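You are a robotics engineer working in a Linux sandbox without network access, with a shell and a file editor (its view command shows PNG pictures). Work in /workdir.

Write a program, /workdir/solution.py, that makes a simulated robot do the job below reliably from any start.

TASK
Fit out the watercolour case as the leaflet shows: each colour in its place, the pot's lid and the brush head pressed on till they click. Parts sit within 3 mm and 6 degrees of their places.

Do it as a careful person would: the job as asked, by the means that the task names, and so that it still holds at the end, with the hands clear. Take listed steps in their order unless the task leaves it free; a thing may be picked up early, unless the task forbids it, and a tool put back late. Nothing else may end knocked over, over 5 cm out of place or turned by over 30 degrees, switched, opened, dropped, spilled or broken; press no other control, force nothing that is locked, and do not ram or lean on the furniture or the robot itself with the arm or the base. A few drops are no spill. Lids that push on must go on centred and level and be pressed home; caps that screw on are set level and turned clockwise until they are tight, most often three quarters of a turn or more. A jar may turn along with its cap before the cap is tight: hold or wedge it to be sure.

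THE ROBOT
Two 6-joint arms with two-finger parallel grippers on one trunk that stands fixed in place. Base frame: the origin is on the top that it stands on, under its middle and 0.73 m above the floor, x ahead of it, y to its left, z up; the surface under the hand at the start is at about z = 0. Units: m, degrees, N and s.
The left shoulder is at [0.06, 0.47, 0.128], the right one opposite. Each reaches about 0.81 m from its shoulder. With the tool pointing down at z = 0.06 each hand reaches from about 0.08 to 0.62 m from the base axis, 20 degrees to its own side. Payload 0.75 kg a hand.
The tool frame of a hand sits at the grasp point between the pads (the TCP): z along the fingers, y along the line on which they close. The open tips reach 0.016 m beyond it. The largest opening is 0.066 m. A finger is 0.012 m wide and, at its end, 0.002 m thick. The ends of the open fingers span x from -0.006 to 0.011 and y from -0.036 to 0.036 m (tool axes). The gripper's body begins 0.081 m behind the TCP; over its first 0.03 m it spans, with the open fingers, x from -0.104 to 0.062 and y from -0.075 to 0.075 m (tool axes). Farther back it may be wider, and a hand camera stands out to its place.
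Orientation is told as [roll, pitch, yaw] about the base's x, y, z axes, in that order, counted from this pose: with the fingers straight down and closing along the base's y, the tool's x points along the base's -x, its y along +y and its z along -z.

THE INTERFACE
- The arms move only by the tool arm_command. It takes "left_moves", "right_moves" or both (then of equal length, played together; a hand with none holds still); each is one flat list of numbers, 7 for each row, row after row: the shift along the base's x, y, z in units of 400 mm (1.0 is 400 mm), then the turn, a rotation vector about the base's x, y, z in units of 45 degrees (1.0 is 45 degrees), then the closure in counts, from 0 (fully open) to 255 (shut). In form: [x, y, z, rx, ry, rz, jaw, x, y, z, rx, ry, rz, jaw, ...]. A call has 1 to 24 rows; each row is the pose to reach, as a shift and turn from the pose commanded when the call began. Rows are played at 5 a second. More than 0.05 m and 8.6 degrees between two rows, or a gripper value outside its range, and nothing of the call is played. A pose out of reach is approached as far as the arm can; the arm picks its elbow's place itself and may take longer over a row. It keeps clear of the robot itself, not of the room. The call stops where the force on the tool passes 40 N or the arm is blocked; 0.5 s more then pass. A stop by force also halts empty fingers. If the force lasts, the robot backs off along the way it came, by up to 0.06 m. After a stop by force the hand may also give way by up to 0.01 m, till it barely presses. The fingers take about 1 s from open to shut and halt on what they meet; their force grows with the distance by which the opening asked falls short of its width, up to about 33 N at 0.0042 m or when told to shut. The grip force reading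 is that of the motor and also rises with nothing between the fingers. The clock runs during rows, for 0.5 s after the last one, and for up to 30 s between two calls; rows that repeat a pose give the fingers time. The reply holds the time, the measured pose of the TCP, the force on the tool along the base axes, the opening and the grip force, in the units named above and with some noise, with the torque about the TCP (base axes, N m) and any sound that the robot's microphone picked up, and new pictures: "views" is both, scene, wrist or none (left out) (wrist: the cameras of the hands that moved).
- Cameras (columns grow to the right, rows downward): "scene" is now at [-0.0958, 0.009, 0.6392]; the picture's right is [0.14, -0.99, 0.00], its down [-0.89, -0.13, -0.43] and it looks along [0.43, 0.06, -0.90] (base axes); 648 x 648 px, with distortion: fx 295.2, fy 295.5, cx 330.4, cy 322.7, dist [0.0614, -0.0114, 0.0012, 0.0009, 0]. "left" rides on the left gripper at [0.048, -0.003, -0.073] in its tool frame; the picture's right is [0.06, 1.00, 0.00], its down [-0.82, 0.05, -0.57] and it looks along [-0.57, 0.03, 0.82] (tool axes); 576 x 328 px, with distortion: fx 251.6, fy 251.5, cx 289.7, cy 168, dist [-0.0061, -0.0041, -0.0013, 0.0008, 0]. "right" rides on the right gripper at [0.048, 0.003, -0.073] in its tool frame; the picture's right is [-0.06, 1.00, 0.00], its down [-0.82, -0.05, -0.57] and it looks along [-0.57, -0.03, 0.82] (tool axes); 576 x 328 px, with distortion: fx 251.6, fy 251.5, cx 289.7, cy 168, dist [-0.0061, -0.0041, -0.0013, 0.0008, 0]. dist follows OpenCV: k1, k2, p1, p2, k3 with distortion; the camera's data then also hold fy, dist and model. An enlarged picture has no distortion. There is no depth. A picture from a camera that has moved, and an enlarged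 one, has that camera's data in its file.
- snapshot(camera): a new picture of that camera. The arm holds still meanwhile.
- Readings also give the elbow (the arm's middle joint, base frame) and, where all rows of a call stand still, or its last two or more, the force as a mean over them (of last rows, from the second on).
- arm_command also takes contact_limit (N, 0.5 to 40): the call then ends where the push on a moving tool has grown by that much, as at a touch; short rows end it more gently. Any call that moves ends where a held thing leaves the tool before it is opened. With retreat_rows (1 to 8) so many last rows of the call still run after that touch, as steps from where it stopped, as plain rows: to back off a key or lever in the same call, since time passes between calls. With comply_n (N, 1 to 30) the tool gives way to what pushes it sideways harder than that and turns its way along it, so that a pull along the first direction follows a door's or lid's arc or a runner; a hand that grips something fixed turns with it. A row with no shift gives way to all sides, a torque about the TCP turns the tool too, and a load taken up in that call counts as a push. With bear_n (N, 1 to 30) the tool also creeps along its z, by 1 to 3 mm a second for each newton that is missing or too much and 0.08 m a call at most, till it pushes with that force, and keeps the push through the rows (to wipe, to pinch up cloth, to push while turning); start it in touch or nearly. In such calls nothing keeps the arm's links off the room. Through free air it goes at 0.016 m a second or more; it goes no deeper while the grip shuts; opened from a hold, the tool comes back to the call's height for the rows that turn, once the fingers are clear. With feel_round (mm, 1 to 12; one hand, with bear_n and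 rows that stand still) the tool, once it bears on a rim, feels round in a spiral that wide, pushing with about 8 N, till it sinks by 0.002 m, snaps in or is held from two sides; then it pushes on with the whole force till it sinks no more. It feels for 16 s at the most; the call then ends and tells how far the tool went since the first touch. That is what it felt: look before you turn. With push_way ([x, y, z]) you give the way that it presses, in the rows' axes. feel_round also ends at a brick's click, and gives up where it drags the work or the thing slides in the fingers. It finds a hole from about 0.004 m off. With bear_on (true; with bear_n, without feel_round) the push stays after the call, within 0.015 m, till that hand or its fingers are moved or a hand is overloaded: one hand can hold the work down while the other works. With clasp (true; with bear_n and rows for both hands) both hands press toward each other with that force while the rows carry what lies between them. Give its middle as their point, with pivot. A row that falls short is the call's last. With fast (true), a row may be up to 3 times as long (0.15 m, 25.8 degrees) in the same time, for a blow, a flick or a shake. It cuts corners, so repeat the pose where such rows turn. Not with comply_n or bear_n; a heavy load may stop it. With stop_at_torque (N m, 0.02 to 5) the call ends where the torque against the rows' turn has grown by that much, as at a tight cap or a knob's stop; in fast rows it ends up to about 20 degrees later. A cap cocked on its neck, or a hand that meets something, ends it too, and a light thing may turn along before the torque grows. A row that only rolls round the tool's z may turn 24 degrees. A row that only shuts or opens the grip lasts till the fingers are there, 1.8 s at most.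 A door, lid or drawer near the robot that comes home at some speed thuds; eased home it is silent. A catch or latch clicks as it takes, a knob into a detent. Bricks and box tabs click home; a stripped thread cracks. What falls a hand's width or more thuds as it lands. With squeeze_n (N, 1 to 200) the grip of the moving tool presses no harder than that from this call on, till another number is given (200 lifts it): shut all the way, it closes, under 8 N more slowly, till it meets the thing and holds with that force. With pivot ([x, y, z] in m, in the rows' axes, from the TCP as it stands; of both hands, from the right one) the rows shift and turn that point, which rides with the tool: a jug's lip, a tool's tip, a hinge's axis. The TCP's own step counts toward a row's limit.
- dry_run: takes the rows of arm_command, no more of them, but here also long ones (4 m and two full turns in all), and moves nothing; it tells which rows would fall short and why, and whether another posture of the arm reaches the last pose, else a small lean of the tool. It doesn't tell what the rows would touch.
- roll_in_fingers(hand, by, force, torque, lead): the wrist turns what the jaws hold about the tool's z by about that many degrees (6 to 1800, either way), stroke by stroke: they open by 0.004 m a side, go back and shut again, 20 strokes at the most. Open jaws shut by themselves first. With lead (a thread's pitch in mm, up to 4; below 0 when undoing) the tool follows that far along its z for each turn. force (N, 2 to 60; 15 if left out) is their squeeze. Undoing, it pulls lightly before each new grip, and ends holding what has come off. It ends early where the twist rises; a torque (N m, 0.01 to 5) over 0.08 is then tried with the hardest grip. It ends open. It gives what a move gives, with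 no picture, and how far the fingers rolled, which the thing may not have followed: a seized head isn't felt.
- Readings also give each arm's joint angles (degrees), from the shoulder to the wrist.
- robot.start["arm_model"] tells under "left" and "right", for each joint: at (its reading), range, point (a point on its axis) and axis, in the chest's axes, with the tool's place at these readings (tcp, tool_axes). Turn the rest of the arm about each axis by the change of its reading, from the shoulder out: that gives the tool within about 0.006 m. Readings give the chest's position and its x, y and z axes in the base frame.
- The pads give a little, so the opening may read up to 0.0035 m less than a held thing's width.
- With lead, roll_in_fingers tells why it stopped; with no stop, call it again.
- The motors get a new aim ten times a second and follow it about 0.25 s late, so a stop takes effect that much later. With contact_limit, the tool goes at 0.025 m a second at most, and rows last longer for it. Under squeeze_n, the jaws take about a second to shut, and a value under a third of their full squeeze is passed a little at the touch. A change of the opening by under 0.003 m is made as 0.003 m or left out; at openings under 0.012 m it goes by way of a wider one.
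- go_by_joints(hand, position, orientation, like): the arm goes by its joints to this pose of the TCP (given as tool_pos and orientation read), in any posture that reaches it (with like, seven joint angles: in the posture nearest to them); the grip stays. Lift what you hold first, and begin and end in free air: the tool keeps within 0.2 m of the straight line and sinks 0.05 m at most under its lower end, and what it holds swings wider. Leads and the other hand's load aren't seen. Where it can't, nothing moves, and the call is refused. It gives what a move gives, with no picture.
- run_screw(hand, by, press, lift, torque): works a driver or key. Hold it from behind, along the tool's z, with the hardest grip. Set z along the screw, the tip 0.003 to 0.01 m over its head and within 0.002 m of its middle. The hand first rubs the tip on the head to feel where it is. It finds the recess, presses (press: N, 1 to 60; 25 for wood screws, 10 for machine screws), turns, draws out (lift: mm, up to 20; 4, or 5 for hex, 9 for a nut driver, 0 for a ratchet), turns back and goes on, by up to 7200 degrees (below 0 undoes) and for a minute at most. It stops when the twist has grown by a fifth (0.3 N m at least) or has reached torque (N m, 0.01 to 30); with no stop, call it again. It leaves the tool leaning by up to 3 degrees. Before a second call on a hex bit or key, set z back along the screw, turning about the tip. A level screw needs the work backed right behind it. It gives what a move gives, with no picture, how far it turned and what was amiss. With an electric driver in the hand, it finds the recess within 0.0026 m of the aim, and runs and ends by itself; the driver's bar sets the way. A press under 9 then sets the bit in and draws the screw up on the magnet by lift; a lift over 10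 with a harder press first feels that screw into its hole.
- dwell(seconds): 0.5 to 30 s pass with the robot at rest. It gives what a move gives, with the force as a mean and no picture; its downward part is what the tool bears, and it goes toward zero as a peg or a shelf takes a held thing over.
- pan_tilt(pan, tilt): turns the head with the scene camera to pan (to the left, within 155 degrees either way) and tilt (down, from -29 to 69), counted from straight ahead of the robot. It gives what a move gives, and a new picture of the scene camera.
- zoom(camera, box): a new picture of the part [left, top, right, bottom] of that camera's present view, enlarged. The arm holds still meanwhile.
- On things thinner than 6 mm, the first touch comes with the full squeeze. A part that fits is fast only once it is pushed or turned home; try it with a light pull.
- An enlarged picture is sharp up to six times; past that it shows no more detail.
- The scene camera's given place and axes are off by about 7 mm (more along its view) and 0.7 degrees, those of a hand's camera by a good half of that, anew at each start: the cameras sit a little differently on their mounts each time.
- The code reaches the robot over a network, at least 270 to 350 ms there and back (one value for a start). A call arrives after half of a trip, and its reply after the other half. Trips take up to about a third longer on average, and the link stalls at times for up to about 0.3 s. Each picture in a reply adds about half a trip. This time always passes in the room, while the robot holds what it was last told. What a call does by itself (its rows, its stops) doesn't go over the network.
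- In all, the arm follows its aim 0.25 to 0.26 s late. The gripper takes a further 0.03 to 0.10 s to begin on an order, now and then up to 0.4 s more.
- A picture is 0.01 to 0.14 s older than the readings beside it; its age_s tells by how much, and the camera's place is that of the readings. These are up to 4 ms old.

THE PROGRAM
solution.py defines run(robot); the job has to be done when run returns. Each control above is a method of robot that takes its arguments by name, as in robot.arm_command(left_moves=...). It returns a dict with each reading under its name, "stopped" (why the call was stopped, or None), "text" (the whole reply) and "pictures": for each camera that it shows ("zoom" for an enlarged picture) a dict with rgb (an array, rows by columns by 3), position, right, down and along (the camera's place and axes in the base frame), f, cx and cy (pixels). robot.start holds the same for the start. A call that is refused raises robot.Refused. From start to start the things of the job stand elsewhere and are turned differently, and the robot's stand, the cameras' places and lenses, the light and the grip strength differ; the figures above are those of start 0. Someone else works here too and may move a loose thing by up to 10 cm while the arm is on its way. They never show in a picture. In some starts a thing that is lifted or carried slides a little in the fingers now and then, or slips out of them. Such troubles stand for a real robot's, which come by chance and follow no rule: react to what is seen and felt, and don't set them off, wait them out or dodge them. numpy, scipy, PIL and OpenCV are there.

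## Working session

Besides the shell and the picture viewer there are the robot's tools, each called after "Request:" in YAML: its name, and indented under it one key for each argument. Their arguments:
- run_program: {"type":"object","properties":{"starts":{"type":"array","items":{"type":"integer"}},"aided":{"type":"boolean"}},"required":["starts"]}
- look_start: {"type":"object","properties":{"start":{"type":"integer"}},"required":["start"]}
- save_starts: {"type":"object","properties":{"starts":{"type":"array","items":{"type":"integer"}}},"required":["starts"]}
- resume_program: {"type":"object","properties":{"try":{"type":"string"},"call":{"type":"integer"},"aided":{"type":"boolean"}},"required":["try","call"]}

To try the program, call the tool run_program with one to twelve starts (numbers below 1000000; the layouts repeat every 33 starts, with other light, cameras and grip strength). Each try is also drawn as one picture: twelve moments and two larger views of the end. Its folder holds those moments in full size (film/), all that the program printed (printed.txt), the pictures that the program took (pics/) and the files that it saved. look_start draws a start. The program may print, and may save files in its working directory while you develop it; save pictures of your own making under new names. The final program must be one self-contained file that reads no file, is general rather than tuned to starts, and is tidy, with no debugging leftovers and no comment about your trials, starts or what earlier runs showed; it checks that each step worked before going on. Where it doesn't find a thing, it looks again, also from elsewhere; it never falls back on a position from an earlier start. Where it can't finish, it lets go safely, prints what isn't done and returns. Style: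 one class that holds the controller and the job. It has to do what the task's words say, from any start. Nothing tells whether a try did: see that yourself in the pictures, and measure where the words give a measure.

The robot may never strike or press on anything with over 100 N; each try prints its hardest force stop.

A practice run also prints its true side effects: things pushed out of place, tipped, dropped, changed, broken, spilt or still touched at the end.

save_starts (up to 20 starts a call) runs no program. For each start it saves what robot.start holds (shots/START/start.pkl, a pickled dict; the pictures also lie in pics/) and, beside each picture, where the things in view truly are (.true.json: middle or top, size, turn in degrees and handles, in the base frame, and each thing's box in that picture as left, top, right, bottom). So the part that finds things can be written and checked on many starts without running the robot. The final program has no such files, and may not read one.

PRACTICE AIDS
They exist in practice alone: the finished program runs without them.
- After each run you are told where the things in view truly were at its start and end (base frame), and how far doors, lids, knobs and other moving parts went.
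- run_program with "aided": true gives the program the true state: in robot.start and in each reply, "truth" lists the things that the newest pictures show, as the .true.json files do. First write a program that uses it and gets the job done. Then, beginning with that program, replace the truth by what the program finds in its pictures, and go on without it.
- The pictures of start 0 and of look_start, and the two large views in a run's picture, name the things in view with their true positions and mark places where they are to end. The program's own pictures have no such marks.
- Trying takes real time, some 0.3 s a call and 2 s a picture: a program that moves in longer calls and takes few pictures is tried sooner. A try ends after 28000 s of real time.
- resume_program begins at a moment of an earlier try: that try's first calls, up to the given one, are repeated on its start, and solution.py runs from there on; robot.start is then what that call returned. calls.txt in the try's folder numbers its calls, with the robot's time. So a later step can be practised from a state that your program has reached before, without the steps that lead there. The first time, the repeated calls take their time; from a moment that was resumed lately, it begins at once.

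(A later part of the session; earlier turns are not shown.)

```bash
cd /workdir; ls; ls src dev; wc -l src/*.py main.py; cat build.sh; cat solution.py | head -30
```

```text
__pycache__
build.sh
dev
main.py
mont.py
pics
runs
shots
solution.py
src
start0
dev:
__pycache__
an1.py
an2.py
an3.py
an4.py
an5.py
an6.py
armfit.py
armfit2.py
ba.py
body.py
cal0.pkl
cal0.py
cal1.pkl
cal1.py
casefit.py
col1.py
col2.py
data.py
det1.py
det2.py
det3.py
det4.py
det5.py
devjob.py
dry1.py
dry2.py
dry3.py
ed.py
exp1.py
fing2.py
fing3.py
fingfit.py
geo.py
gr.py
gr2.py
kin.py
l.sh
o1.py
off.py
old_main.py
partfit.py
partfit2.py
plan1.py
plot.py
prof.py
reg.py
s.py
scene0.pkl
scenefit.py
shp.py
st.py
sv.py
t1.py
t10.py
t11.py
t12.py
t13.py
t14.py
t15.py
t16.py
t17.py
t18.py
t2.py
t3.py
t4.py
t5.py
t6.py
t7.py
t8.py
t9.py
vis.py
wb.py
wb2.py

src:
a_geom.py
b_shapes.py
c_vision.py
d_gripper.py
e_job.py
f_detect.py
g_plan.py
h_calibrate.py
i_handle.py
j_run.py
z_run.py
   154 src/a_geom.py
   218 src/b_shapes.py
   295 src/c_vision.py
   106 src/d_gripper.py
   253 src/e_job.py
   230 src/f_detect.py
   121 src/g_plan.py
    63 src/h_calibrate.py
   263 src/i_handle.py
   163 src/j_run.py
     3 src/z_run.py
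  1869 main.py
  3738 total
#!/bin/bash
cd /workdir; cat src/[a-z]_*.py > main.py
import sys
sys.path.insert(0,'/workdir');sys.path.insert(0,'/workdir/dev')
from devjob import *
def run(robot):
    J=Dev(robot)
    J.make_room(None);J.find_case()
    foot=J.case.pose@shift(-26*Z)
    v=J.scene_view(carry(foot,np.array([[270,20,130.]]))[0],(100,330,150))
    w=J.scene_view(carry(foot,np.array([[0,-560,0.]]))[0],(300,200,0))
    pickle.dump(dict(case=J.case.pose,board=J.board.pose,views=[dict(rgb=u.rgb.astype(np.uint8),f=u.f,cx=u.centre[0],cy=u.centre[1],pose=u.pose) for u in(v,w)]),open('leaf.pkl','wb'))
```

```bash
cd /workdir; cat src/i_handle.py
```

```text
    # ------------------------------------------------------------ handling

    def look_at(self, arm, *boxes):
        """A hand view of some (model, pose, margin) boxes."""
        corners = [carry(pose, grid((-1, 1), (-1, 1), (-1, 1)) * (model.half + [margin, margin, 0]))
                   for model, pose, margin in boxes]
        return self.balance(self.hand_view(arm, np.vstack(corners)), arm.name)

    def refind(self, arm, thing):
        """Measures a loose thing with the hand camera, near where it was last seen."""
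        model, others = thing.shape, [other for other in self.things if other is not thing]
        view = self.look_at(arm, (model, thing.pose, 22))
        poses = [thing.pose]
        if model is CARRIER:
            poses += [thing.pose @ shift(way * CELL_PITCH * X) for way in (1, -1)]
        if model is PAN:
            poses += [thing.pose @ turn(X, np.pi)]
        seen = best_of(self.examine(view, model, pose, others, 10) for pose in poses)
        if seen.score < model.sure + 0.1 or not lies_flat(seen.pose):
            spots = self.candidates(view, model, thing.pose[:3, 3], 20)
            seen = best_of([seen, self.examine(view, model, levelled(seen.pose), others),
                            *self.detect(spots, model, 1, others)])
        thing.score = seen.score
        if not is_likely(seen):
            raise RuntimeError("the %s is not where it was" % model.name)
        if model is PAN:
            self.read_paint(view, thing, seen, others)
        thing.pose = nearest_twin(model, seen.pose, thing.pose)

    def read_paint(self, view, pan, seen, others):
        """Adds to what is known of a pan's paint; the paint's outline also tells which face has it."""
        reverse = self.examine(view, PAN, seen.pose @ turn(X, np.pi), others)
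        if abs(unit((view.pose - seen.pose)[:3, 3]) @ seen.pose[:3, 2]) > 0.6:
            seen.paints += 12 * np.clip([[-1], [1]] * np.array(seen.match - reverse.match), 0, 0.2)
        if seen.pose[:3, 2] @ pan.pose[:3, 2] < 0:
            turn_over(seen)
        pan.paints = np.minimum(pan.paints, pan.paints[::-1] + 1.5) + seen.paints

    def approach(self, thing, plan):
        """Brings the hand before a thing and looks at it."""
        arm, tool, obstacles = plan.arm, thing.pose @ plan.grasp, self.obstacles(thing)
        opening = next((opening for opening in np.minimum(plan.width + np.array([18, 13]), FULL_OPENING)
                        if clearance(tool[None], gripper_points(opening), obstacles) > 2), plan.width + 8)
        self.make_room(arm)
        self.grip(arm, opening)
        back = (60 if thing.shape is CARRIER else 32) + self.standing_out(thing.shape, plan.grasp)
        self.travel(arm, tool @ shift(-back * Z))
        self.refind(arm, thing)
        thing.looks += 1

    def standing_out(self, model, grasp):
        """How far a gripped thing reaches up between the fingers."""
        points = carry(inverse(grasp), model.hull)
        return -points[np.abs(points[:, 0]) < 14, 2].min()

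    def take(self, thing, plan):
        """Grips a thing and lifts it."""
        arm, tool = plan.arm, thing.pose @ plan.grasp
        self.reach(arm, tool @ shift(-(5 + self.standing_out(thing.shape, plan.grasp)) * Z), 1.3)
        self.reach(arm, tool, 1.0, 6, 4)
        self.move(arm, arm.q)
        self.grip(arm, 0, squeeze_n=thing.shape.squeeze)
        off = gap(inverse(self.tool(arm)) @ thing.pose, inverse(plan.grasp))
        arm.grasp = inverse(nudged(inverse(plan.grasp), off * [1, 0, 1, 0, 1, 0]))
        arm.held, arm.width, thing.looks = thing, plan.width, 0
        if not plan.width - 7 < arm.opening < plan.width + 2.5:
            raise RuntimeError("the fingers closed to %.0f mm on the %s" % (arm.opening, thing.shape.name))
        self.reach(arm, shift(30 * Z) @ self.tool(arm), 5, 10)

    def measure_grasp(self, arm, others=()):
        """Finds how the held thing sits between the fingers."""
        thing = arm.held
        view = self.look_at(arm, (thing.shape, self.tool(arm) @ inverse(arm.grasp), 12))
        tool = self.tool(arm)
        before = thing.pose = tool @ inverse(arm.grasp)
        for extent, roll, pitch, depth in ((8, 2, 15, 6), (3, 1.5, 5, 3)):
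            turns = spin(tool, grid((-roll, 0, roll), np.linspace(-pitch, pitch, 9), [0]))
            starts = [*matches(view, thing, extent, turns, np.linspace(-depth, depth, 5), others, 3),
                      *shift(spin(tool, grid((-1.5, 1.5), [0], (-1.5, 1.5)))) @ thing.pose, thing.pose]
            fit_best(view, thing, starts, [(thing, leeway((1.5, 0.5, 1), (0.7, 3, 0.7), tool))], others)
            if thing.match > 0.55 and np.linalg.norm((thing.pose - before)[:3, 3]) < 2:
                break
        if thing.match < 0.3:
            raise RuntimeError("the %s is not seen in the hand" % thing.shape.name)
        thing.pose = nearest_twin(thing.shape, thing.pose, before)
        arm.grasp = inverse(thing.pose) @ tool

    def register(self, arm, place):
        """Corrects the arm's calibration, for the moment, on what the hand camera shows around a place."""
        base = place.base.thing
        view = self.look_at(arm, (place.shape, self.seat(place), 45))
        if arm.held:
            arm.held.pose = self.tool(arm) @ inverse(arm.grasp)
        priors = [(self.case, None)]
        if base is not self.case:
            base.pose = self.seat(place.base)
            priors.append((base, leeway((0.8, 0.8, 0.3), (0.2, 0.2, 0.5) if base.shape is CARRIER else 1)))
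        latest, view.pose = view.pose, inverse(arm.drift) @ view.pose
        starts = [latest, view.pose]
        for thing, _ in priors:
            found = matches(view, thing, 9, grid([0], [0], (-1, 0, 1)), (-4, -2, 0, 2, 4), self.things, 3)
            starts += [*(thing.pose @ inverse(found) @ view.pose)]
        if place.shape.name in ("dish", "block"):
            priors += [(carrier, None) for carrier in self.supports()[2:]]
        fit_best(view, view, starts, priors, self.things, leeway((3, 3, 1.2), (0.25, 0.25, 0.7)))
        arm.drift = view.pose @ inverse(latest) @ arm.drift

    def seat(self, place):
        return place.base.thing.pose @ place.seat

    def lower(self, arm, goal, height):
        """Lowers the held thing, as far as it goes, to a height above a pose; returns its height."""
        self.move(arm, self.joints(arm, shift(height * Z) @ goal @ arm.grasp), 2.5, free=False)
        return self.height(arm, goal)

    def height(self, arm, goal):
        return (self.tool(arm) @ inverse(arm.grasp) - goal)[2, 3]

    def pushing_aim(self, arm, goal, force):
        """Joint aims under which the soft arm pushes the held thing straight down toward a pose."""
        q = self.joints(arm, shift(self.height(arm, goal) * Z) @ goal @ arm.grasp)
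        give = -self.slopes(arm, inverse(arm.grasp))[2] / STIFFNESS
        return q + lead(q, np.array([0, 0.9, 0.9, 0, 0, 0])) + arm.bias + force * give

    def press(self, arm, goal):
        """Presses the held thing home, harder by steps, till it has clicked."""
        for force in range(6, 48, 4):
            if arm.clicked or arm.force[2] > 33:
                break
            if self.height(arm, goal) < -4:
                raise RuntimeError("the %s has missed its seat" % arm.held.shape.name)
            self.play(arm, np.linspace(arm.aim, self.pushing_aim(arm, goal, force), 3)[[1, 2, 2]])

    def let_go(self, arm):
        thing, width = arm.held, max(arm.opening, arm.width)
        self.move(arm, arm.q, free=False)
        thing.pose, arm.held = self.tool(arm) @ inverse(arm.grasp), None
        self.grip(arm, width + 8)
        back = self.standing_out(thing.shape, arm.grasp)
        self.reach(arm, self.tool(arm) @ shift(-(back + 6) * Z), 3, 8, 2)
        self.reach(arm, self.tool(arm) @ shift(-30 * Z), 5, 20, 2)

    def put_down(self, arm, goal):
        """Sets the held thing down on a free spot."""
        self.travel(arm, shift(18 * Z) @ goal @ arm.grasp)
        self.measure_grasp(arm)
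        self.reach(arm, shift(6 * Z) @ goal @ arm.grasp, 1.5)
        for height in (-3, -6, -9):
            if self.lower(arm, goal, height) > height + 2:
                break
        thing = arm.held
        self.let_go(arm)
        thing.pose = shift((goal - thing.pose)[2, 3] * Z) @ thing.pose

    def aim_at(self, arm, place, goal):
        """Looks at the held thing and at its place; returns the pose that it is to have there."""
        self.measure_grasp(arm)
        self.register(arm, place)
        goal = nearest_twin(place.shape, self.seat(place), goal)
        tool = (goal @ arm.grasp)[None]
        room = clearance(tool, gripper_points(arm.width + 6), self.obstacles(arm.held))
        if room[0] < -2 or np.isinf(self.strain(arm, tool)[0]):
            raise RuntimeError("the %s sits badly in the hand" % place.name)
        return goal

    def plunge(self, arm, goal, place):
        """Lines the held thing up over the rim of its seat and dips it in by the shoulder."""
        if self.height(arm, goal) < place.depth + 1.5:
            self.move(arm, self.swung(arm, arm.q, place.depth + 4.5 - self.height(arm, goal)), 2.5, free=False)
        rim = self.joints(arm, shift(place.depth * Z) @ goal @ arm.grasp)
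        above = np.clip(self.height(arm, goal) - place.depth, 2.5, 4.5)
        self.reach(arm, self.tool(arm, self.swung(arm, rim, above)), 0.4 + 0.2 * place.play, tries=6, upright=0.25)
        self.move(arm, self.swung(arm, arm.q, place.depth - 4 - self.height(arm, goal)), 2.5, free=False)

    def rub(self, arm, goal, radius, centre):
        """Slides the held thing round on the rim, by the wrist alone, so that it can drop in.

        Returns the centre for the next round, which makes up for where this one has ended.
        """
        model = arm.held.shape
        foot = shift(-model.half[2] * Z)
        radii = radius + np.r_[-1.2, np.linspace(-0.7, 0, 16), -radius * np.array([0.3, 0.6, 1])]
        angles = np.arange(len(radii)) * np.pi / 4
        spiral = centre + turn(Z, angles)[:, :2, 0] * radii[:, None]
        aims = np.tile(self.pushing_aim(arm, goal, 3.5), (len(radii), 1))
        aims[:, 3:5] += spiral @ np.linalg.inv(self.slopes(arm, inverse(arm.grasp) @ foot)[:2, 3:5]).T
        aims[:, 5] += (model is CARRIER) * 0.4 * DEG * radii * np.sin(1.5 * angles)
        self.play(arm, aims)
        astray = ((self.tool(arm) @ inverse(arm.grasp) - goal) @ foot)[:2, 3]
        return np.clip(centre - 0.7 * astray, -2.5, 2.5)

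    def has_entered(self, arm, goal, place):
        return self.height(arm, goal) < place.depth - (2.7 if place.shape is CARRIER else 2)

    def push_home(self, arm, goal, place):
        """Takes the held thing down into the seat that it has entered; tells whether it gets there."""
        may_cock = place.depth > 10 and not place.snaps
        if may_cock:
            self.measure_grasp(arm, [self.case])
        for height in np.arange(place.depth - 7, -5, -4):
            if self.height(arm, goal) < 0.8 or self.lower(arm, goal, height) > height + 4:
                break
        if place.snaps:
            self.press(arm, goal)
            return arm.clicked or self.height(arm, goal) < 1
        if may_cock:
            self.measure_grasp(arm, [self.case])
        lean = angle_between((self.tool(arm) @ inverse(arm.grasp))[:3, 2], goal[:3, 2])
        return self.height(arm, goal) < 3 and lean < 4 * DEG

    def put_in(self, arm, goal, place):
        """Puts the held thing into its place, by what the hand camera shows of both."""
        self.travel(arm, shift((place.depth + 20) * Z) @ goal @ arm.grasp)
        goal = self.aim_at(arm, place, goal)
        self.reach(arm, shift((place.depth + 6) * Z) @ goal @ arm.grasp, 1.5)
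        arm.clicked, correction, centre = False, np.zeros(3), np.zeros(2)
        for attempt in range(8):
            goal = shift(correction) @ self.aim_at(arm, place, goal)
            if not self.has_entered(arm, goal, place):
                self.plunge(arm, goal, place)
            if not self.has_entered(arm, goal, place):
                sight = (self.tool(arm) @ arm.mount - goal)[:3, 3] - (place.depth - place.shape.half[2]) * Z
                step = 0.7 * np.clip(self.height(arm, goal) - place.depth + 0.2, -1, 2) * sight / sight[2]
                correction, goal = correction + step, shift(step) @ goal
            for radius in (2.2, 3, 3.8, 4.6)[:attempt + 3]:
                if not self.has_entered(arm, goal, place):
                    centre = self.rub(arm, goal, radius, centre)
            if self.has_entered(arm, goal, place):
                if self.push_home(arm, goal, place):
                    place.clicked = arm.clicked
                    return self.let_go(arm)
                self.reach(arm, shift((place.depth + 6) * Z) @ goal @ arm.grasp, 1.5, 5)
        raise RuntimeError("the %s doesn't go in" % place.name)

    def sits(self, view, thing, place):
        """Measures a thing near a place, and tells whether it sits in it."""
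        expected, others = thing.pose, self.things
        seat = nearest_twin(thing.shape, self.seat(place), expected)
        starts = [*matches(view, thing, 5, others=others, count=2), expected, seat, *cocked(place, seat)]
        fit_best(view, thing, starts, [(thing, leeway((2, 2, 1), (1.5, 1.5, 3)))], others)
        if thing.match < 0.5:
            thing.pose = expected
            return False
        if place.shape is PAN:
            misfits = paint_misfits(view, thing, others)
            thing.paints = thing.paints + misfits
            if max(misfits[0, place.paint], thing.paints[0, place.paint] - thing.paints.min()) > 1.5:
                return False
        off = gap(nearest_twin(thing.shape, thing.pose, seat), seat) / (1 + place.snaps)
        proud = off[2] > min(0.3 + place.depth / 3, 2.4)
        if proud or np.linalg.norm(off[:2]) > 2.2 or np.linalg.norm(off[3:]) > 4 * DEG:
            return False
        thing.pose = self.seat(place)
        return True

    def check(self, arm, thing, place):
        """Looks whether a thing sits in its place, and notes the place as filled or vacant."""
        self.register(arm, place)
        view = self.look_at(arm, (thing.shape, self.seat(place), 15))
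        done = self.sits(view, thing, place) and (place.clicked or not place.snaps)
        place.thing = thing if done else None
        return done
```

```bash
cd /workdir; cat src/j_run.py src/z_run.py; cat src/e_job.py
```

```text
    # ------------------------------------------------------------ the job

    def loose(self):
        """The parts that are not in their places."""
        settled = [self.board, self.case] + [place.thing for place in self.places]
        return [thing for thing in self.things
                if thing.shape is not STAND and all(thing is not other for other in settled)]

    def choose(self, place):
        """The loose thing that belongs in a place, if it has been found."""
        loose = [thing for thing in self.loose() if thing.shape is place.shape]
        if place.shape is not PAN or not loose:
            seat = self.seat(place)
            return min(loose, key=lambda thing: np.linalg.norm((thing.pose - seat)[:3, 3]), default=None)
        vacant = [other.paint for other in self.places if other.shape is PAN and not other.thing]
        misfits = np.array([thing.paints.min(0)[vacant] for thing in loose])
        for row, column in zip(*linear_sum_assignment(misfits)):
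            rivals = np.sum(misfits[row] < misfits[row, column] + 1) - 1
            if vacant[column] == place.paint and (len(loose) == len(vacant) or not rivals):
                if loose[row].paints[:, place.paint].argmin():
                    turn_over(loose[row])
                return loose[row]
        return None

    def nearest_to(self, thing, pose, room):
        """The loose thing that comes nearest to this one at a pose, if it leaves less than room."""
        hull = np.pad(thing.shape.hull, ((0, 0), (0, 1)))
        near = [(clearance(pose[None], hull, [other])[0], other)
                for other in self.loose() if other is not thing]
        least, other = min(near, key=lambda entry: entry[0], default=(room, None))
        return other if least < room else None

    def advance(self, place):
        """Makes one transfer: of the part that belongs in a place, or of one that is in its way."""
        if not self.choose(place):
            self.look_around(place)
        thing, seat = self.choose(place), self.seat(place)
        variety = np.clip(place.tries - 2, 0, 6)
        place.tries += 1
        plan = self.plan(thing, seat, variety)
        blocker = self.nearest_to(thing, seat, 1 if plan else 25)
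        if not plan and not blocker:
            blocker = self.nearest_to(thing, thing.pose, 25)
        if blocker:
            thing, plan = blocker, self.plan(blocker, None, variety)
        if not plan:
            raise RuntimeError("the fingers can't get at the %s" % place.name)
        planned = thing.pose
        self.approach(thing, plan)
        mistaken = not blocker and self.choose(place) is not thing
        shifted, turned = np.linalg.norm(gap(thing.pose, planned).reshape(2, 3), axis=1)
        if mistaken or shifted > 6 or turned > 6 * DEG * min(thing.looks, 4):
            return
        if not blocker and np.linalg.norm((thing.pose - seat)[:3, 3]) < 6:
            if self.check(plan.arm, thing, place):
                return
        self.take(thing, plan)
        if plan.final:
            self.put_in(plan.arm, plan.goal, place)
            self.check(plan.arm, thing, place)
        else:
            self.put_down(plan.arm, plan.goal)

    def free_hand(self, arm, gently=True):
        """Gets a hand clear after a step went wrong, and sets down what it still holds."""
        self.play(arm, np.array([arm.aim] * 4))
        if arm.held and arm.opening > arm.width - 7:
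            if gently:
                self.rise(arm, 25)
                arm.held.pose = self.tool(arm) @ inverse(arm.grasp)
                self.put_down(arm, self.plan_rest(arm))
            else:
                self.let_go(arm)
        arm.held = None
        self.grip(arm, min(arm.opening + 9, FULL_OPENING))
        self.rise(arm, 40)

    def recover(self):
        """Frees the hands, and looks at everything anew."""
        for attempt in range(5):
            try:
                for arm in self.arms:
                    if not arm.parked:
                        self.free_hand(arm, gently=attempt < 3)
                return self.survey()
            except self.troubles as trouble:
                self.note(trouble)
        raise RuntimeError("the hands can't get clear")

    def succeeds(self, step, *arguments):
        """Takes a step of the job, and recovers if it goes wrong."""
        try:
            step(*arguments)
            return True
        except self.troubles as trouble:
            self.note(trouble)
            self.recover()
            return False

    def fill(self, place):
        """Makes a few transfers toward filling a place."""
        for _ in range(4):
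            due = place.base.thing and not place.thing and self.time < TIME_LIMIT
            if not due or not self.succeeds(self.advance, place):
                break

    def check_closely(self, place):
        """Takes a hand camera to a filled place to check it anew."""
        place.thing.pose = self.seat(place)
        arm = self.view_from_side(place.thing.pose[:3, 3], 150)
        if arm:
            self.check(arm, place.thing, place)

    def review(self):
        """Looks over the case, first with the scene camera, and reopens the places that are wrong."""
        self.make_room(None)
        self.follow_case()
        filled = [place for place in self.places if place.thing]
        doubted = []
        for place in [place for place in filled if all(other.base is not place for other in filled)]:
            view = self.scene_view(self.seat(place)[:3, 3], place.shape.half.max() + 12)
            if not self.sits(self.balance(view, "scene"), place.thing, place):
                doubted.append(place)
        for place in doubted:
            self.check_closely(place)
        self.make_room(None)

    def note(self, trouble):
        print("Trying again:", trouble)

    def prepare(self):
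        self.make_room(None)
        self.find_case()
        for arm in self.arms:
            self.calibrate(arm)
            self.park(arm)
        self.recover()

    def withdraw(self):
        """Lets go of everything and takes the hands away, as far as that can be done."""
        for arm in self.arms:
            for gently in (True, False):
                try:
                    if self.case and not arm.parked:
                        self.free_hand(arm, gently)
                        self.park(arm)
                except self.troubles as trouble:
                    self.note(trouble)

    def run(self):
        try:
            self.prepare()
            for _ in range(4):
                for model in CARRIER, PAN, DISH, BLOCK, POT, LID, HANDLE, HEAD:
                    for place in 4 * [place for place in self.places if place.shape is model]:
                        self.fill(place)
                if self.succeeds(self.review) and all(place.thing for place in self.places):
                    return print("The case is fitted out.")
        except self.troubles as trouble:
            print("Giving up:", trouble)
        self.withdraw()
        print("Not done:", ", ".join(place.name for place in self.places if not place.thing) or "anything")

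def run(robot):
    Job(robot).run()

class Job:
    """The robot's controller and the job."""

    def __init__(self, robot):
        self.robot, self.troubles = robot, (RuntimeError, ValueError, robot.Refused)
        self.time = 0
        self.arms = [self.make_arm(name) for name in ("left", "right")]
        self.lenses = dict(robot.start["pictures"])
        self.scene_pose = None
        self.casts = {}
        self.board = self.case = self.leaflet = None
        self.things, self.places, self.doubts, self.earlier = [], [], [], []
        self.grasps = {model.name: grasps(model) for model in PARTS}
        self.random = np.random.default_rng(0)

    # ------------------------------------------------------------ moving

    def make_arm(self, name):
        start = self.robot.start
        arm = SimpleNamespace(name=name, jaw=0, bias=np.zeros(6), offsets=np.zeros(6), base=np.eye(4),
                              drift=np.eye(4), held=None, grasp=None, parked=False, anchored=False, clicked=False,
                              links=arm_links(start["arm_model"][name], start["chest position"]))
        self.read(arm, start)
        arm.aim = arm.q
        arm.stated_mount = inverse(forward(arm.links, arm.q)) @ camera_pose(start["pictures"][name])
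        arm.mount = inverse(TIPS) @ arm.stated_mount
        return arm

    def read(self, arm, reply):
        rotation = Rotation.from_euler("xyz", reply[arm.name + "_orientation"], degrees=True)
        pose = rigid(rotation.as_matrix(), 1000 * np.array(reply[arm.name + "_tool_pos"])) @ DOWN
        arm.q = backward(arm.links, pose)
        arm.opening = 1000 * reply[arm.name + "_width"]
        self.time = reply["t"]
        arm.clicked |= any(sound in str(reply.get("heard")) for sound in ("snap", "click"))
        arm.force = np.array(reply.get(arm.name + "_mean force", reply[arm.name + "_contact_force"]))

    def tool(self, arm, q=None):
        """Where the tool truly is, by the calibration, when the joints read q."""
        bare = forward(arm.links, (arm.q if q is None else q) + arm.offsets)
        return arm.drift @ arm.base @ bare @ TIPS

    def joints(self, arm, tool):
        bare = inverse(arm.drift @ arm.base) @ tool @ inverse(TIPS)
        return backward(arm.links, bare) - arm.offsets

    def rows(self, arm, aims, jaw):
        start = forward(arm.links, arm.aim)
        rows = [[*(gap(pose, start) / np.repeat([400, 45 * DEG], 3)), jaw] for pose in forward(arm.links, aims)]
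        return {arm.name + "_moves": np.ravel(rows).tolist()}

    def play(self, arm, aims, **options):
        """Plays these joint aims as rows, in as many calls as needed."""
        for first in range(0, len(aims), 24):
            part = aims[first:first + 24]
            reply = self.robot.arm_command(**self.rows(arm, part, arm.jaw), views="none", **options)
            self.read(arm, reply)
            arm.aim = part[-1]
            if reply["stopped"] or "out of reach" in reply["text"]:
                arm.aim, arm.anchored = arm.q + lead(arm.q, 0) + arm.bias, False
                raise RuntimeError(reply["stopped"] or "the %s hand can't get there" % arm.name)

    def move(self, arm, path, pace=40, free=True):
        """Moves through these joint angles at pace mm a row; in free air, it learns the aims' bias."""
        path, aims = np.vstack([arm.q, np.clip(path, *(POSTURE + [[-3 * DEG], [3 * DEG]]))]), [arm.aim]
        for start, goal in zip(path, path[1:]):
            heading = np.sign(goal - start) * (np.abs(goal - start) > 1e-6)
            for q, share, step in ((start, 0.7, 40), (goal, 1, pace)):
                aim = q + lead(q, share * heading) + arm.bias
                poses = forward(arm.links, np.linspace(aims[-1], aim, 9))
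                steps = np.array([gap(a, b) for a, b in zip(poses, poses[1:])]).reshape(8, 2, 3)
                count = int(8 * (np.linalg.norm(steps, axis=2) / [step, 8 * DEG]).max()) + 1
                aims += [*np.linspace(aims[-1], aim, count + 1)[1:]]
        self.play(arm, np.array([*aims[1:], aim]))
        if free and arm.anchored:
            arm.bias = arm.bias + 0.4 * np.clip(goal - arm.q, -DEG, DEG)
            arm.anchored = np.abs(arm.bias).max() < 1.5 * DEG
        elif free:
            arm.aim, arm.bias = arm.q + lead(arm.q, heading), np.zeros(6)
            arm.anchored = np.abs(goal - start).max() > 3 * DEG

    def slopes(self, arm, point):
        """How a frame that rides on the tool moves (6 rows) with each joint (6 columns)."""
        here = self.tool(arm) @ point
        nearby = self.tool(arm, arm.q + 1e-4 * np.eye(6)) @ point
        return np.array([gap(near, here) for near in nearby]).T / 1e-4

    def reach(self, arm, pose, tolerance=1.0, pace=12, tries=10, upright=0.7):
        """Moves the tool straight to a pose, till it, or the foot of what it holds, is there.

        An error along the arc of the shoulder counts by the share upright.
        """
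        levers, foot = (20, 20, 20), np.eye(4)
        if arm.held:
            model = arm.held.shape
            size, foot = model.half[:2].max(), inverse(arm.grasp) @ shift(-model.half[2] * Z)
            levers = max(size / 2, 8), max(size / 2, 8), 3 if model.is_round else 0.8 * size
        weights, left = np.diag([1, 1, upright, *levers]), np.inf
        for _ in range(tries):
            start, slopes = self.tool(arm), self.slopes(arm, foot)
            weights[:2, 2] = -slopes[:2, 1] / slopes[2, 1]
            way, error = gap(pose, start), weights @ gap(pose @ foot, start @ foot)
            before, left = left, np.linalg.norm(error)
            if left < tolerance:
                break
            if left > max(5, 0.75 * before):
                raise RuntimeError("the %s hand is held up" % arm.name)
            if left < 2.5:
                path = arm.q + thrifty_step(weights @ slopes, error)
            else:
                shares = np.linspace(0, 1, 2 + int(np.linalg.norm(way[:3]) / 40))[1:]
                path = self.joints(arm, np.array([nudged(start, share * way) for share in shares]))
            self.move(arm, path, pace)

    def swung(self, arm, q, rise):
        """Joint angles that raise the tool by the shoulder alone, which scatters least sideways."""
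        lever = np.linalg.norm((self.tool(arm, q)[:3, 3] - arm.links.shoulder)[:2])
        return q - np.eye(6)[1] * rise / lever

    def grip(self, arm, opening, **options):
        arm.jaw = float(np.clip(255 * (1 - opening / FULL_OPENING), 0, 255))
        self.play(arm, np.array([arm.aim] * 2), **options)

    def raised(self, arm, pose, height):
        """Joint angles for a tool pose lifted to a height, and drawn in where that is out of reach."""
        pose = shift(max(height - pose[2, 3], 0) * Z) @ pose
        inward = unit((arm.links.shoulder - pose[:3, 3]) * [1, 1, 0])
        q = self.joints(arm, shift(np.outer(np.arange(0, 200, 4), inward)) @ pose)
        return q[np.argmax(q[:, 2] > POSTURE[0, 2] - 4 * DEG)]

    def rise(self, arm, height):
        tool = self.tool(arm)
        self.move(arm, self.raised(arm, tool, tool[2, 3] + height), 8)

    def travel(self, arm, goal):
        """Takes the tool up, across and down to a pose, on the lowest way that is clear."""
        arm.drift, arm.parked = np.eye(4), False
        start, points = self.tool(arm), gripper_points(arm.opening)
        if arm.held:
            load = carry(inverse(arm.grasp), arm.held.shape.hull)
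            points = np.vstack([points, np.column_stack([load, np.zeros(len(load))])])
        obstacles, routes = self.obstacles(arm.held), []
        for height in min(start[2, 3], goal[2, 3]) + np.arange(0, 240, 12):
            first, last = self.raised(arm, start, height), self.raised(arm, goal, height)
            halfway = self.tool(arm, (first + last) / 2)
            inward = unit(([300, 0.6 * arm.links.shoulder[1], 0] - halfway[:3, 3]) * [1, 1, 0])
            for detour in (0, 120):
                route = [first, self.raised(arm, shift(detour * inward) @ halfway, height), last]
                poses = self.tool(arm, np.linspace(route[:2], route[1:], 25).reshape(-1, 6))
                room = min(clearance(poses, points, obstacles).min(), 16)
                routes.append((height + 0.3 * detour - 40 * room, route))
            if min(routes, key=lambda entry: entry[0])[0] < height - 40 * 16:
                break
        route = min(routes, key=lambda entry: entry[0])[1]
        path = [arm.q]
        for q in [*route, self.joints(arm, goal)]:
            if np.abs(q - path[-1]).max() > 0.05 * DEG:
                path.append(q)
        self.move(arm, path[1:] or path, 30 if arm.held else 45)

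    def park(self, arm):
        """Takes the arm out of the scene camera's view."""
        side = np.sign(arm.links.shoulder[1])
        pose = shift(arm.links.shoulder + [230, 110 * side, 130]) @ turn(Z, 25 * DEG * side) @ DOWN
        if self.case:
            self.travel(arm, self.tool(arm, backward(arm.links, pose)))
        else:
            self.move(arm, backward(arm.links, pose))
        arm.parked = True

    def make_room(self, worker):
        """Parks every arm but the one that is to work."""
        for arm in self.arms:
            if arm is not worker and not arm.parked:
                self.park(arm)

    # ------------------------------------------------------------ looking

    def zoom(self, camera, pose, points):
        """An enlarged picture from the camera, which stands at pose, that takes in these points."""
        lens = self.lenses[camera]
        size = np.array(lens["rgb"].shape[1::-1])
        local = carry(inverse(pose), points)
        local[:, 2] = np.maximum(local[:, 2], 0.5 * np.abs(local[:, :2]).max(1))
        matrix = np.array([[lens["f"], 0, lens["cx"]], [0, lens["f"], lens["cy"]], [0, 0, 1]])
        pixels = cv2.projectPoints(local, np.zeros(3), np.zeros(3), matrix,
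                                   np.array(lens.get("dist", np.zeros(5))))[0][:, 0]
        low, high = np.clip(pixels.min(0), 0, size), np.clip(pixels.max(0), 0, size)
        half = size / 2 * max(((high - low) / size).max(), 1 / 6)
        middle = np.clip((low + high) / 2, half, size - half)
        box = np.r_[middle - half, middle + half].round().astype(int).tolist()
        return self.robot.zoom(camera=camera, box=box)["pictures"]["zoom"]

    def scene_view(self, centre, half):
        corners = centre + grid((-1, 1), (-1, 1), (-1, 1)) * half
        return make_view(self.zoom("scene", self.scene_pose, corners), self.scene_pose)

    def hand_view(self, arm, points):
        picture = self.zoom(arm.name, self.tool(arm) @ arm.mount, points)
        arm.q = backward(arm.links, camera_pose(picture) @ inverse(arm.stated_mount))
        view = make_view(picture, self.tool(arm) @ arm.mount)
        sections = np.hstack([finger_corners(arm.opening, depth) for depth in (0, 70)])
        for finger in carry(self.tool(arm), sections):
            hull = cv2.convexHull(project(view, finger).round().astype(np.int32))
            cv2.fillConvexPoly(view.free, hull, 0)
        view.free, view.shade = cv2.erode(view.free, np.ones((9, 9), np.uint8)), 0.45
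        return view

    def find_case(self):
        """Finds the case and its board, and calibrates the scene camera on them."""
        middle, level = np.array([380, 60, 26.0]), leeway((50, 50, 0.01), (0.01, 0.01, 10))
        for pan, tilt in ((8, 58), (0, 62), (16, 54)):
            self.scene_pose = camera_pose(self.robot.pan_tilt(pan=pan, tilt=tilt)["pictures"]["scene"])
            view = self.scene_view(middle, (220, 330, 0))
            poses = shift(middle) @ turn(Z, DEG * np.arange(-30, 31, 2))
            scores, shifts = search(view, CASE.edges, poses, shift(middle), 200, 2.5, count=64)
            best = np.unravel_index(scores.argmax(), scores.shape)
            case = SimpleNamespace(shape=CASE, pose=shift(shifts[best[1:]]) @ poses[best[0]])
            view = self.scene_view(case.pose[:3, 3], (170, 420, 0))
            fit(view, [(case, level)], camera=leeway(10, 1), reaches=(5, 4, 3, 2))
            board = SimpleNamespace(shape=BOARD, pose=case.pose @ shift(-20 * Z))
            fit(view, [(case, level), (board, level)], camera=leeway(10, 1), reaches=(5, 4, 3, 2, 2))
            self.scene_pose = view.pose
            view = self.scene_view(case.pose[:3, 3], (105, 145, 12))
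            fit(view, [(case, level)], camera=leeway(1, 0.05), reaches=(5, 4, 3, 2))
            if case.match > 0.45:
                self.case, self.board, self.scene_pose = case, board, view.pose
                self.things, self.places = [board, case], places_in(case)
                self.balance(view, "scene")
                return self.find_leaflet()
        raise RuntimeError("the case is not to be seen")

    def find_leaflet(self):
        """Finds where along the back of the board the leaflet stands."""
        face = self.case.pose @ shift((195, 0, -26)) @ turn(Y, -60 * DEG) @ shift(LEAFLET.half[0] * X)
        pose = face @ shift(-LEAFLET.half[2] * Z)
        view = self.scene_view(face[:3, 3], (80, 400, 130))
        scores, shifts = search(view, LEAFLET.edges, pose[None], face, 180, 2.5, count=64)
        level = np.abs(shifts @ face[:3, 0]) < 15
        self.leaflet = SimpleNamespace(shape=LEAFLET, pose=shift(shifts[level][scores[0, level].argmax()]) @ pose)

    def follow_case(self):
        """Measures the case anew, as it can slide in its cleats, and moves its contents along."""
        view, before = self.scene_view(self.case.pose[:3, 3], (115, 155, 12)), self.case.pose
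        starts = [before, *matches(view, self.case, 15, grid([0], [0], range(-3, 4)), others=self.things)]
        starts = [shift((before - start)[2, 3] * Z) @ start for start in starts]
        fit_best(view, self.case, starts, [(self.case, leeway((5, 5, 0.01), (0.01, 0.01, 2)))], self.things)
        if self.case.match < 0.35:
            self.case.pose = before
        for place in self.places:
            if place.thing:
                place.thing.pose = self.case.pose @ inverse(before) @ place.thing.pose
```

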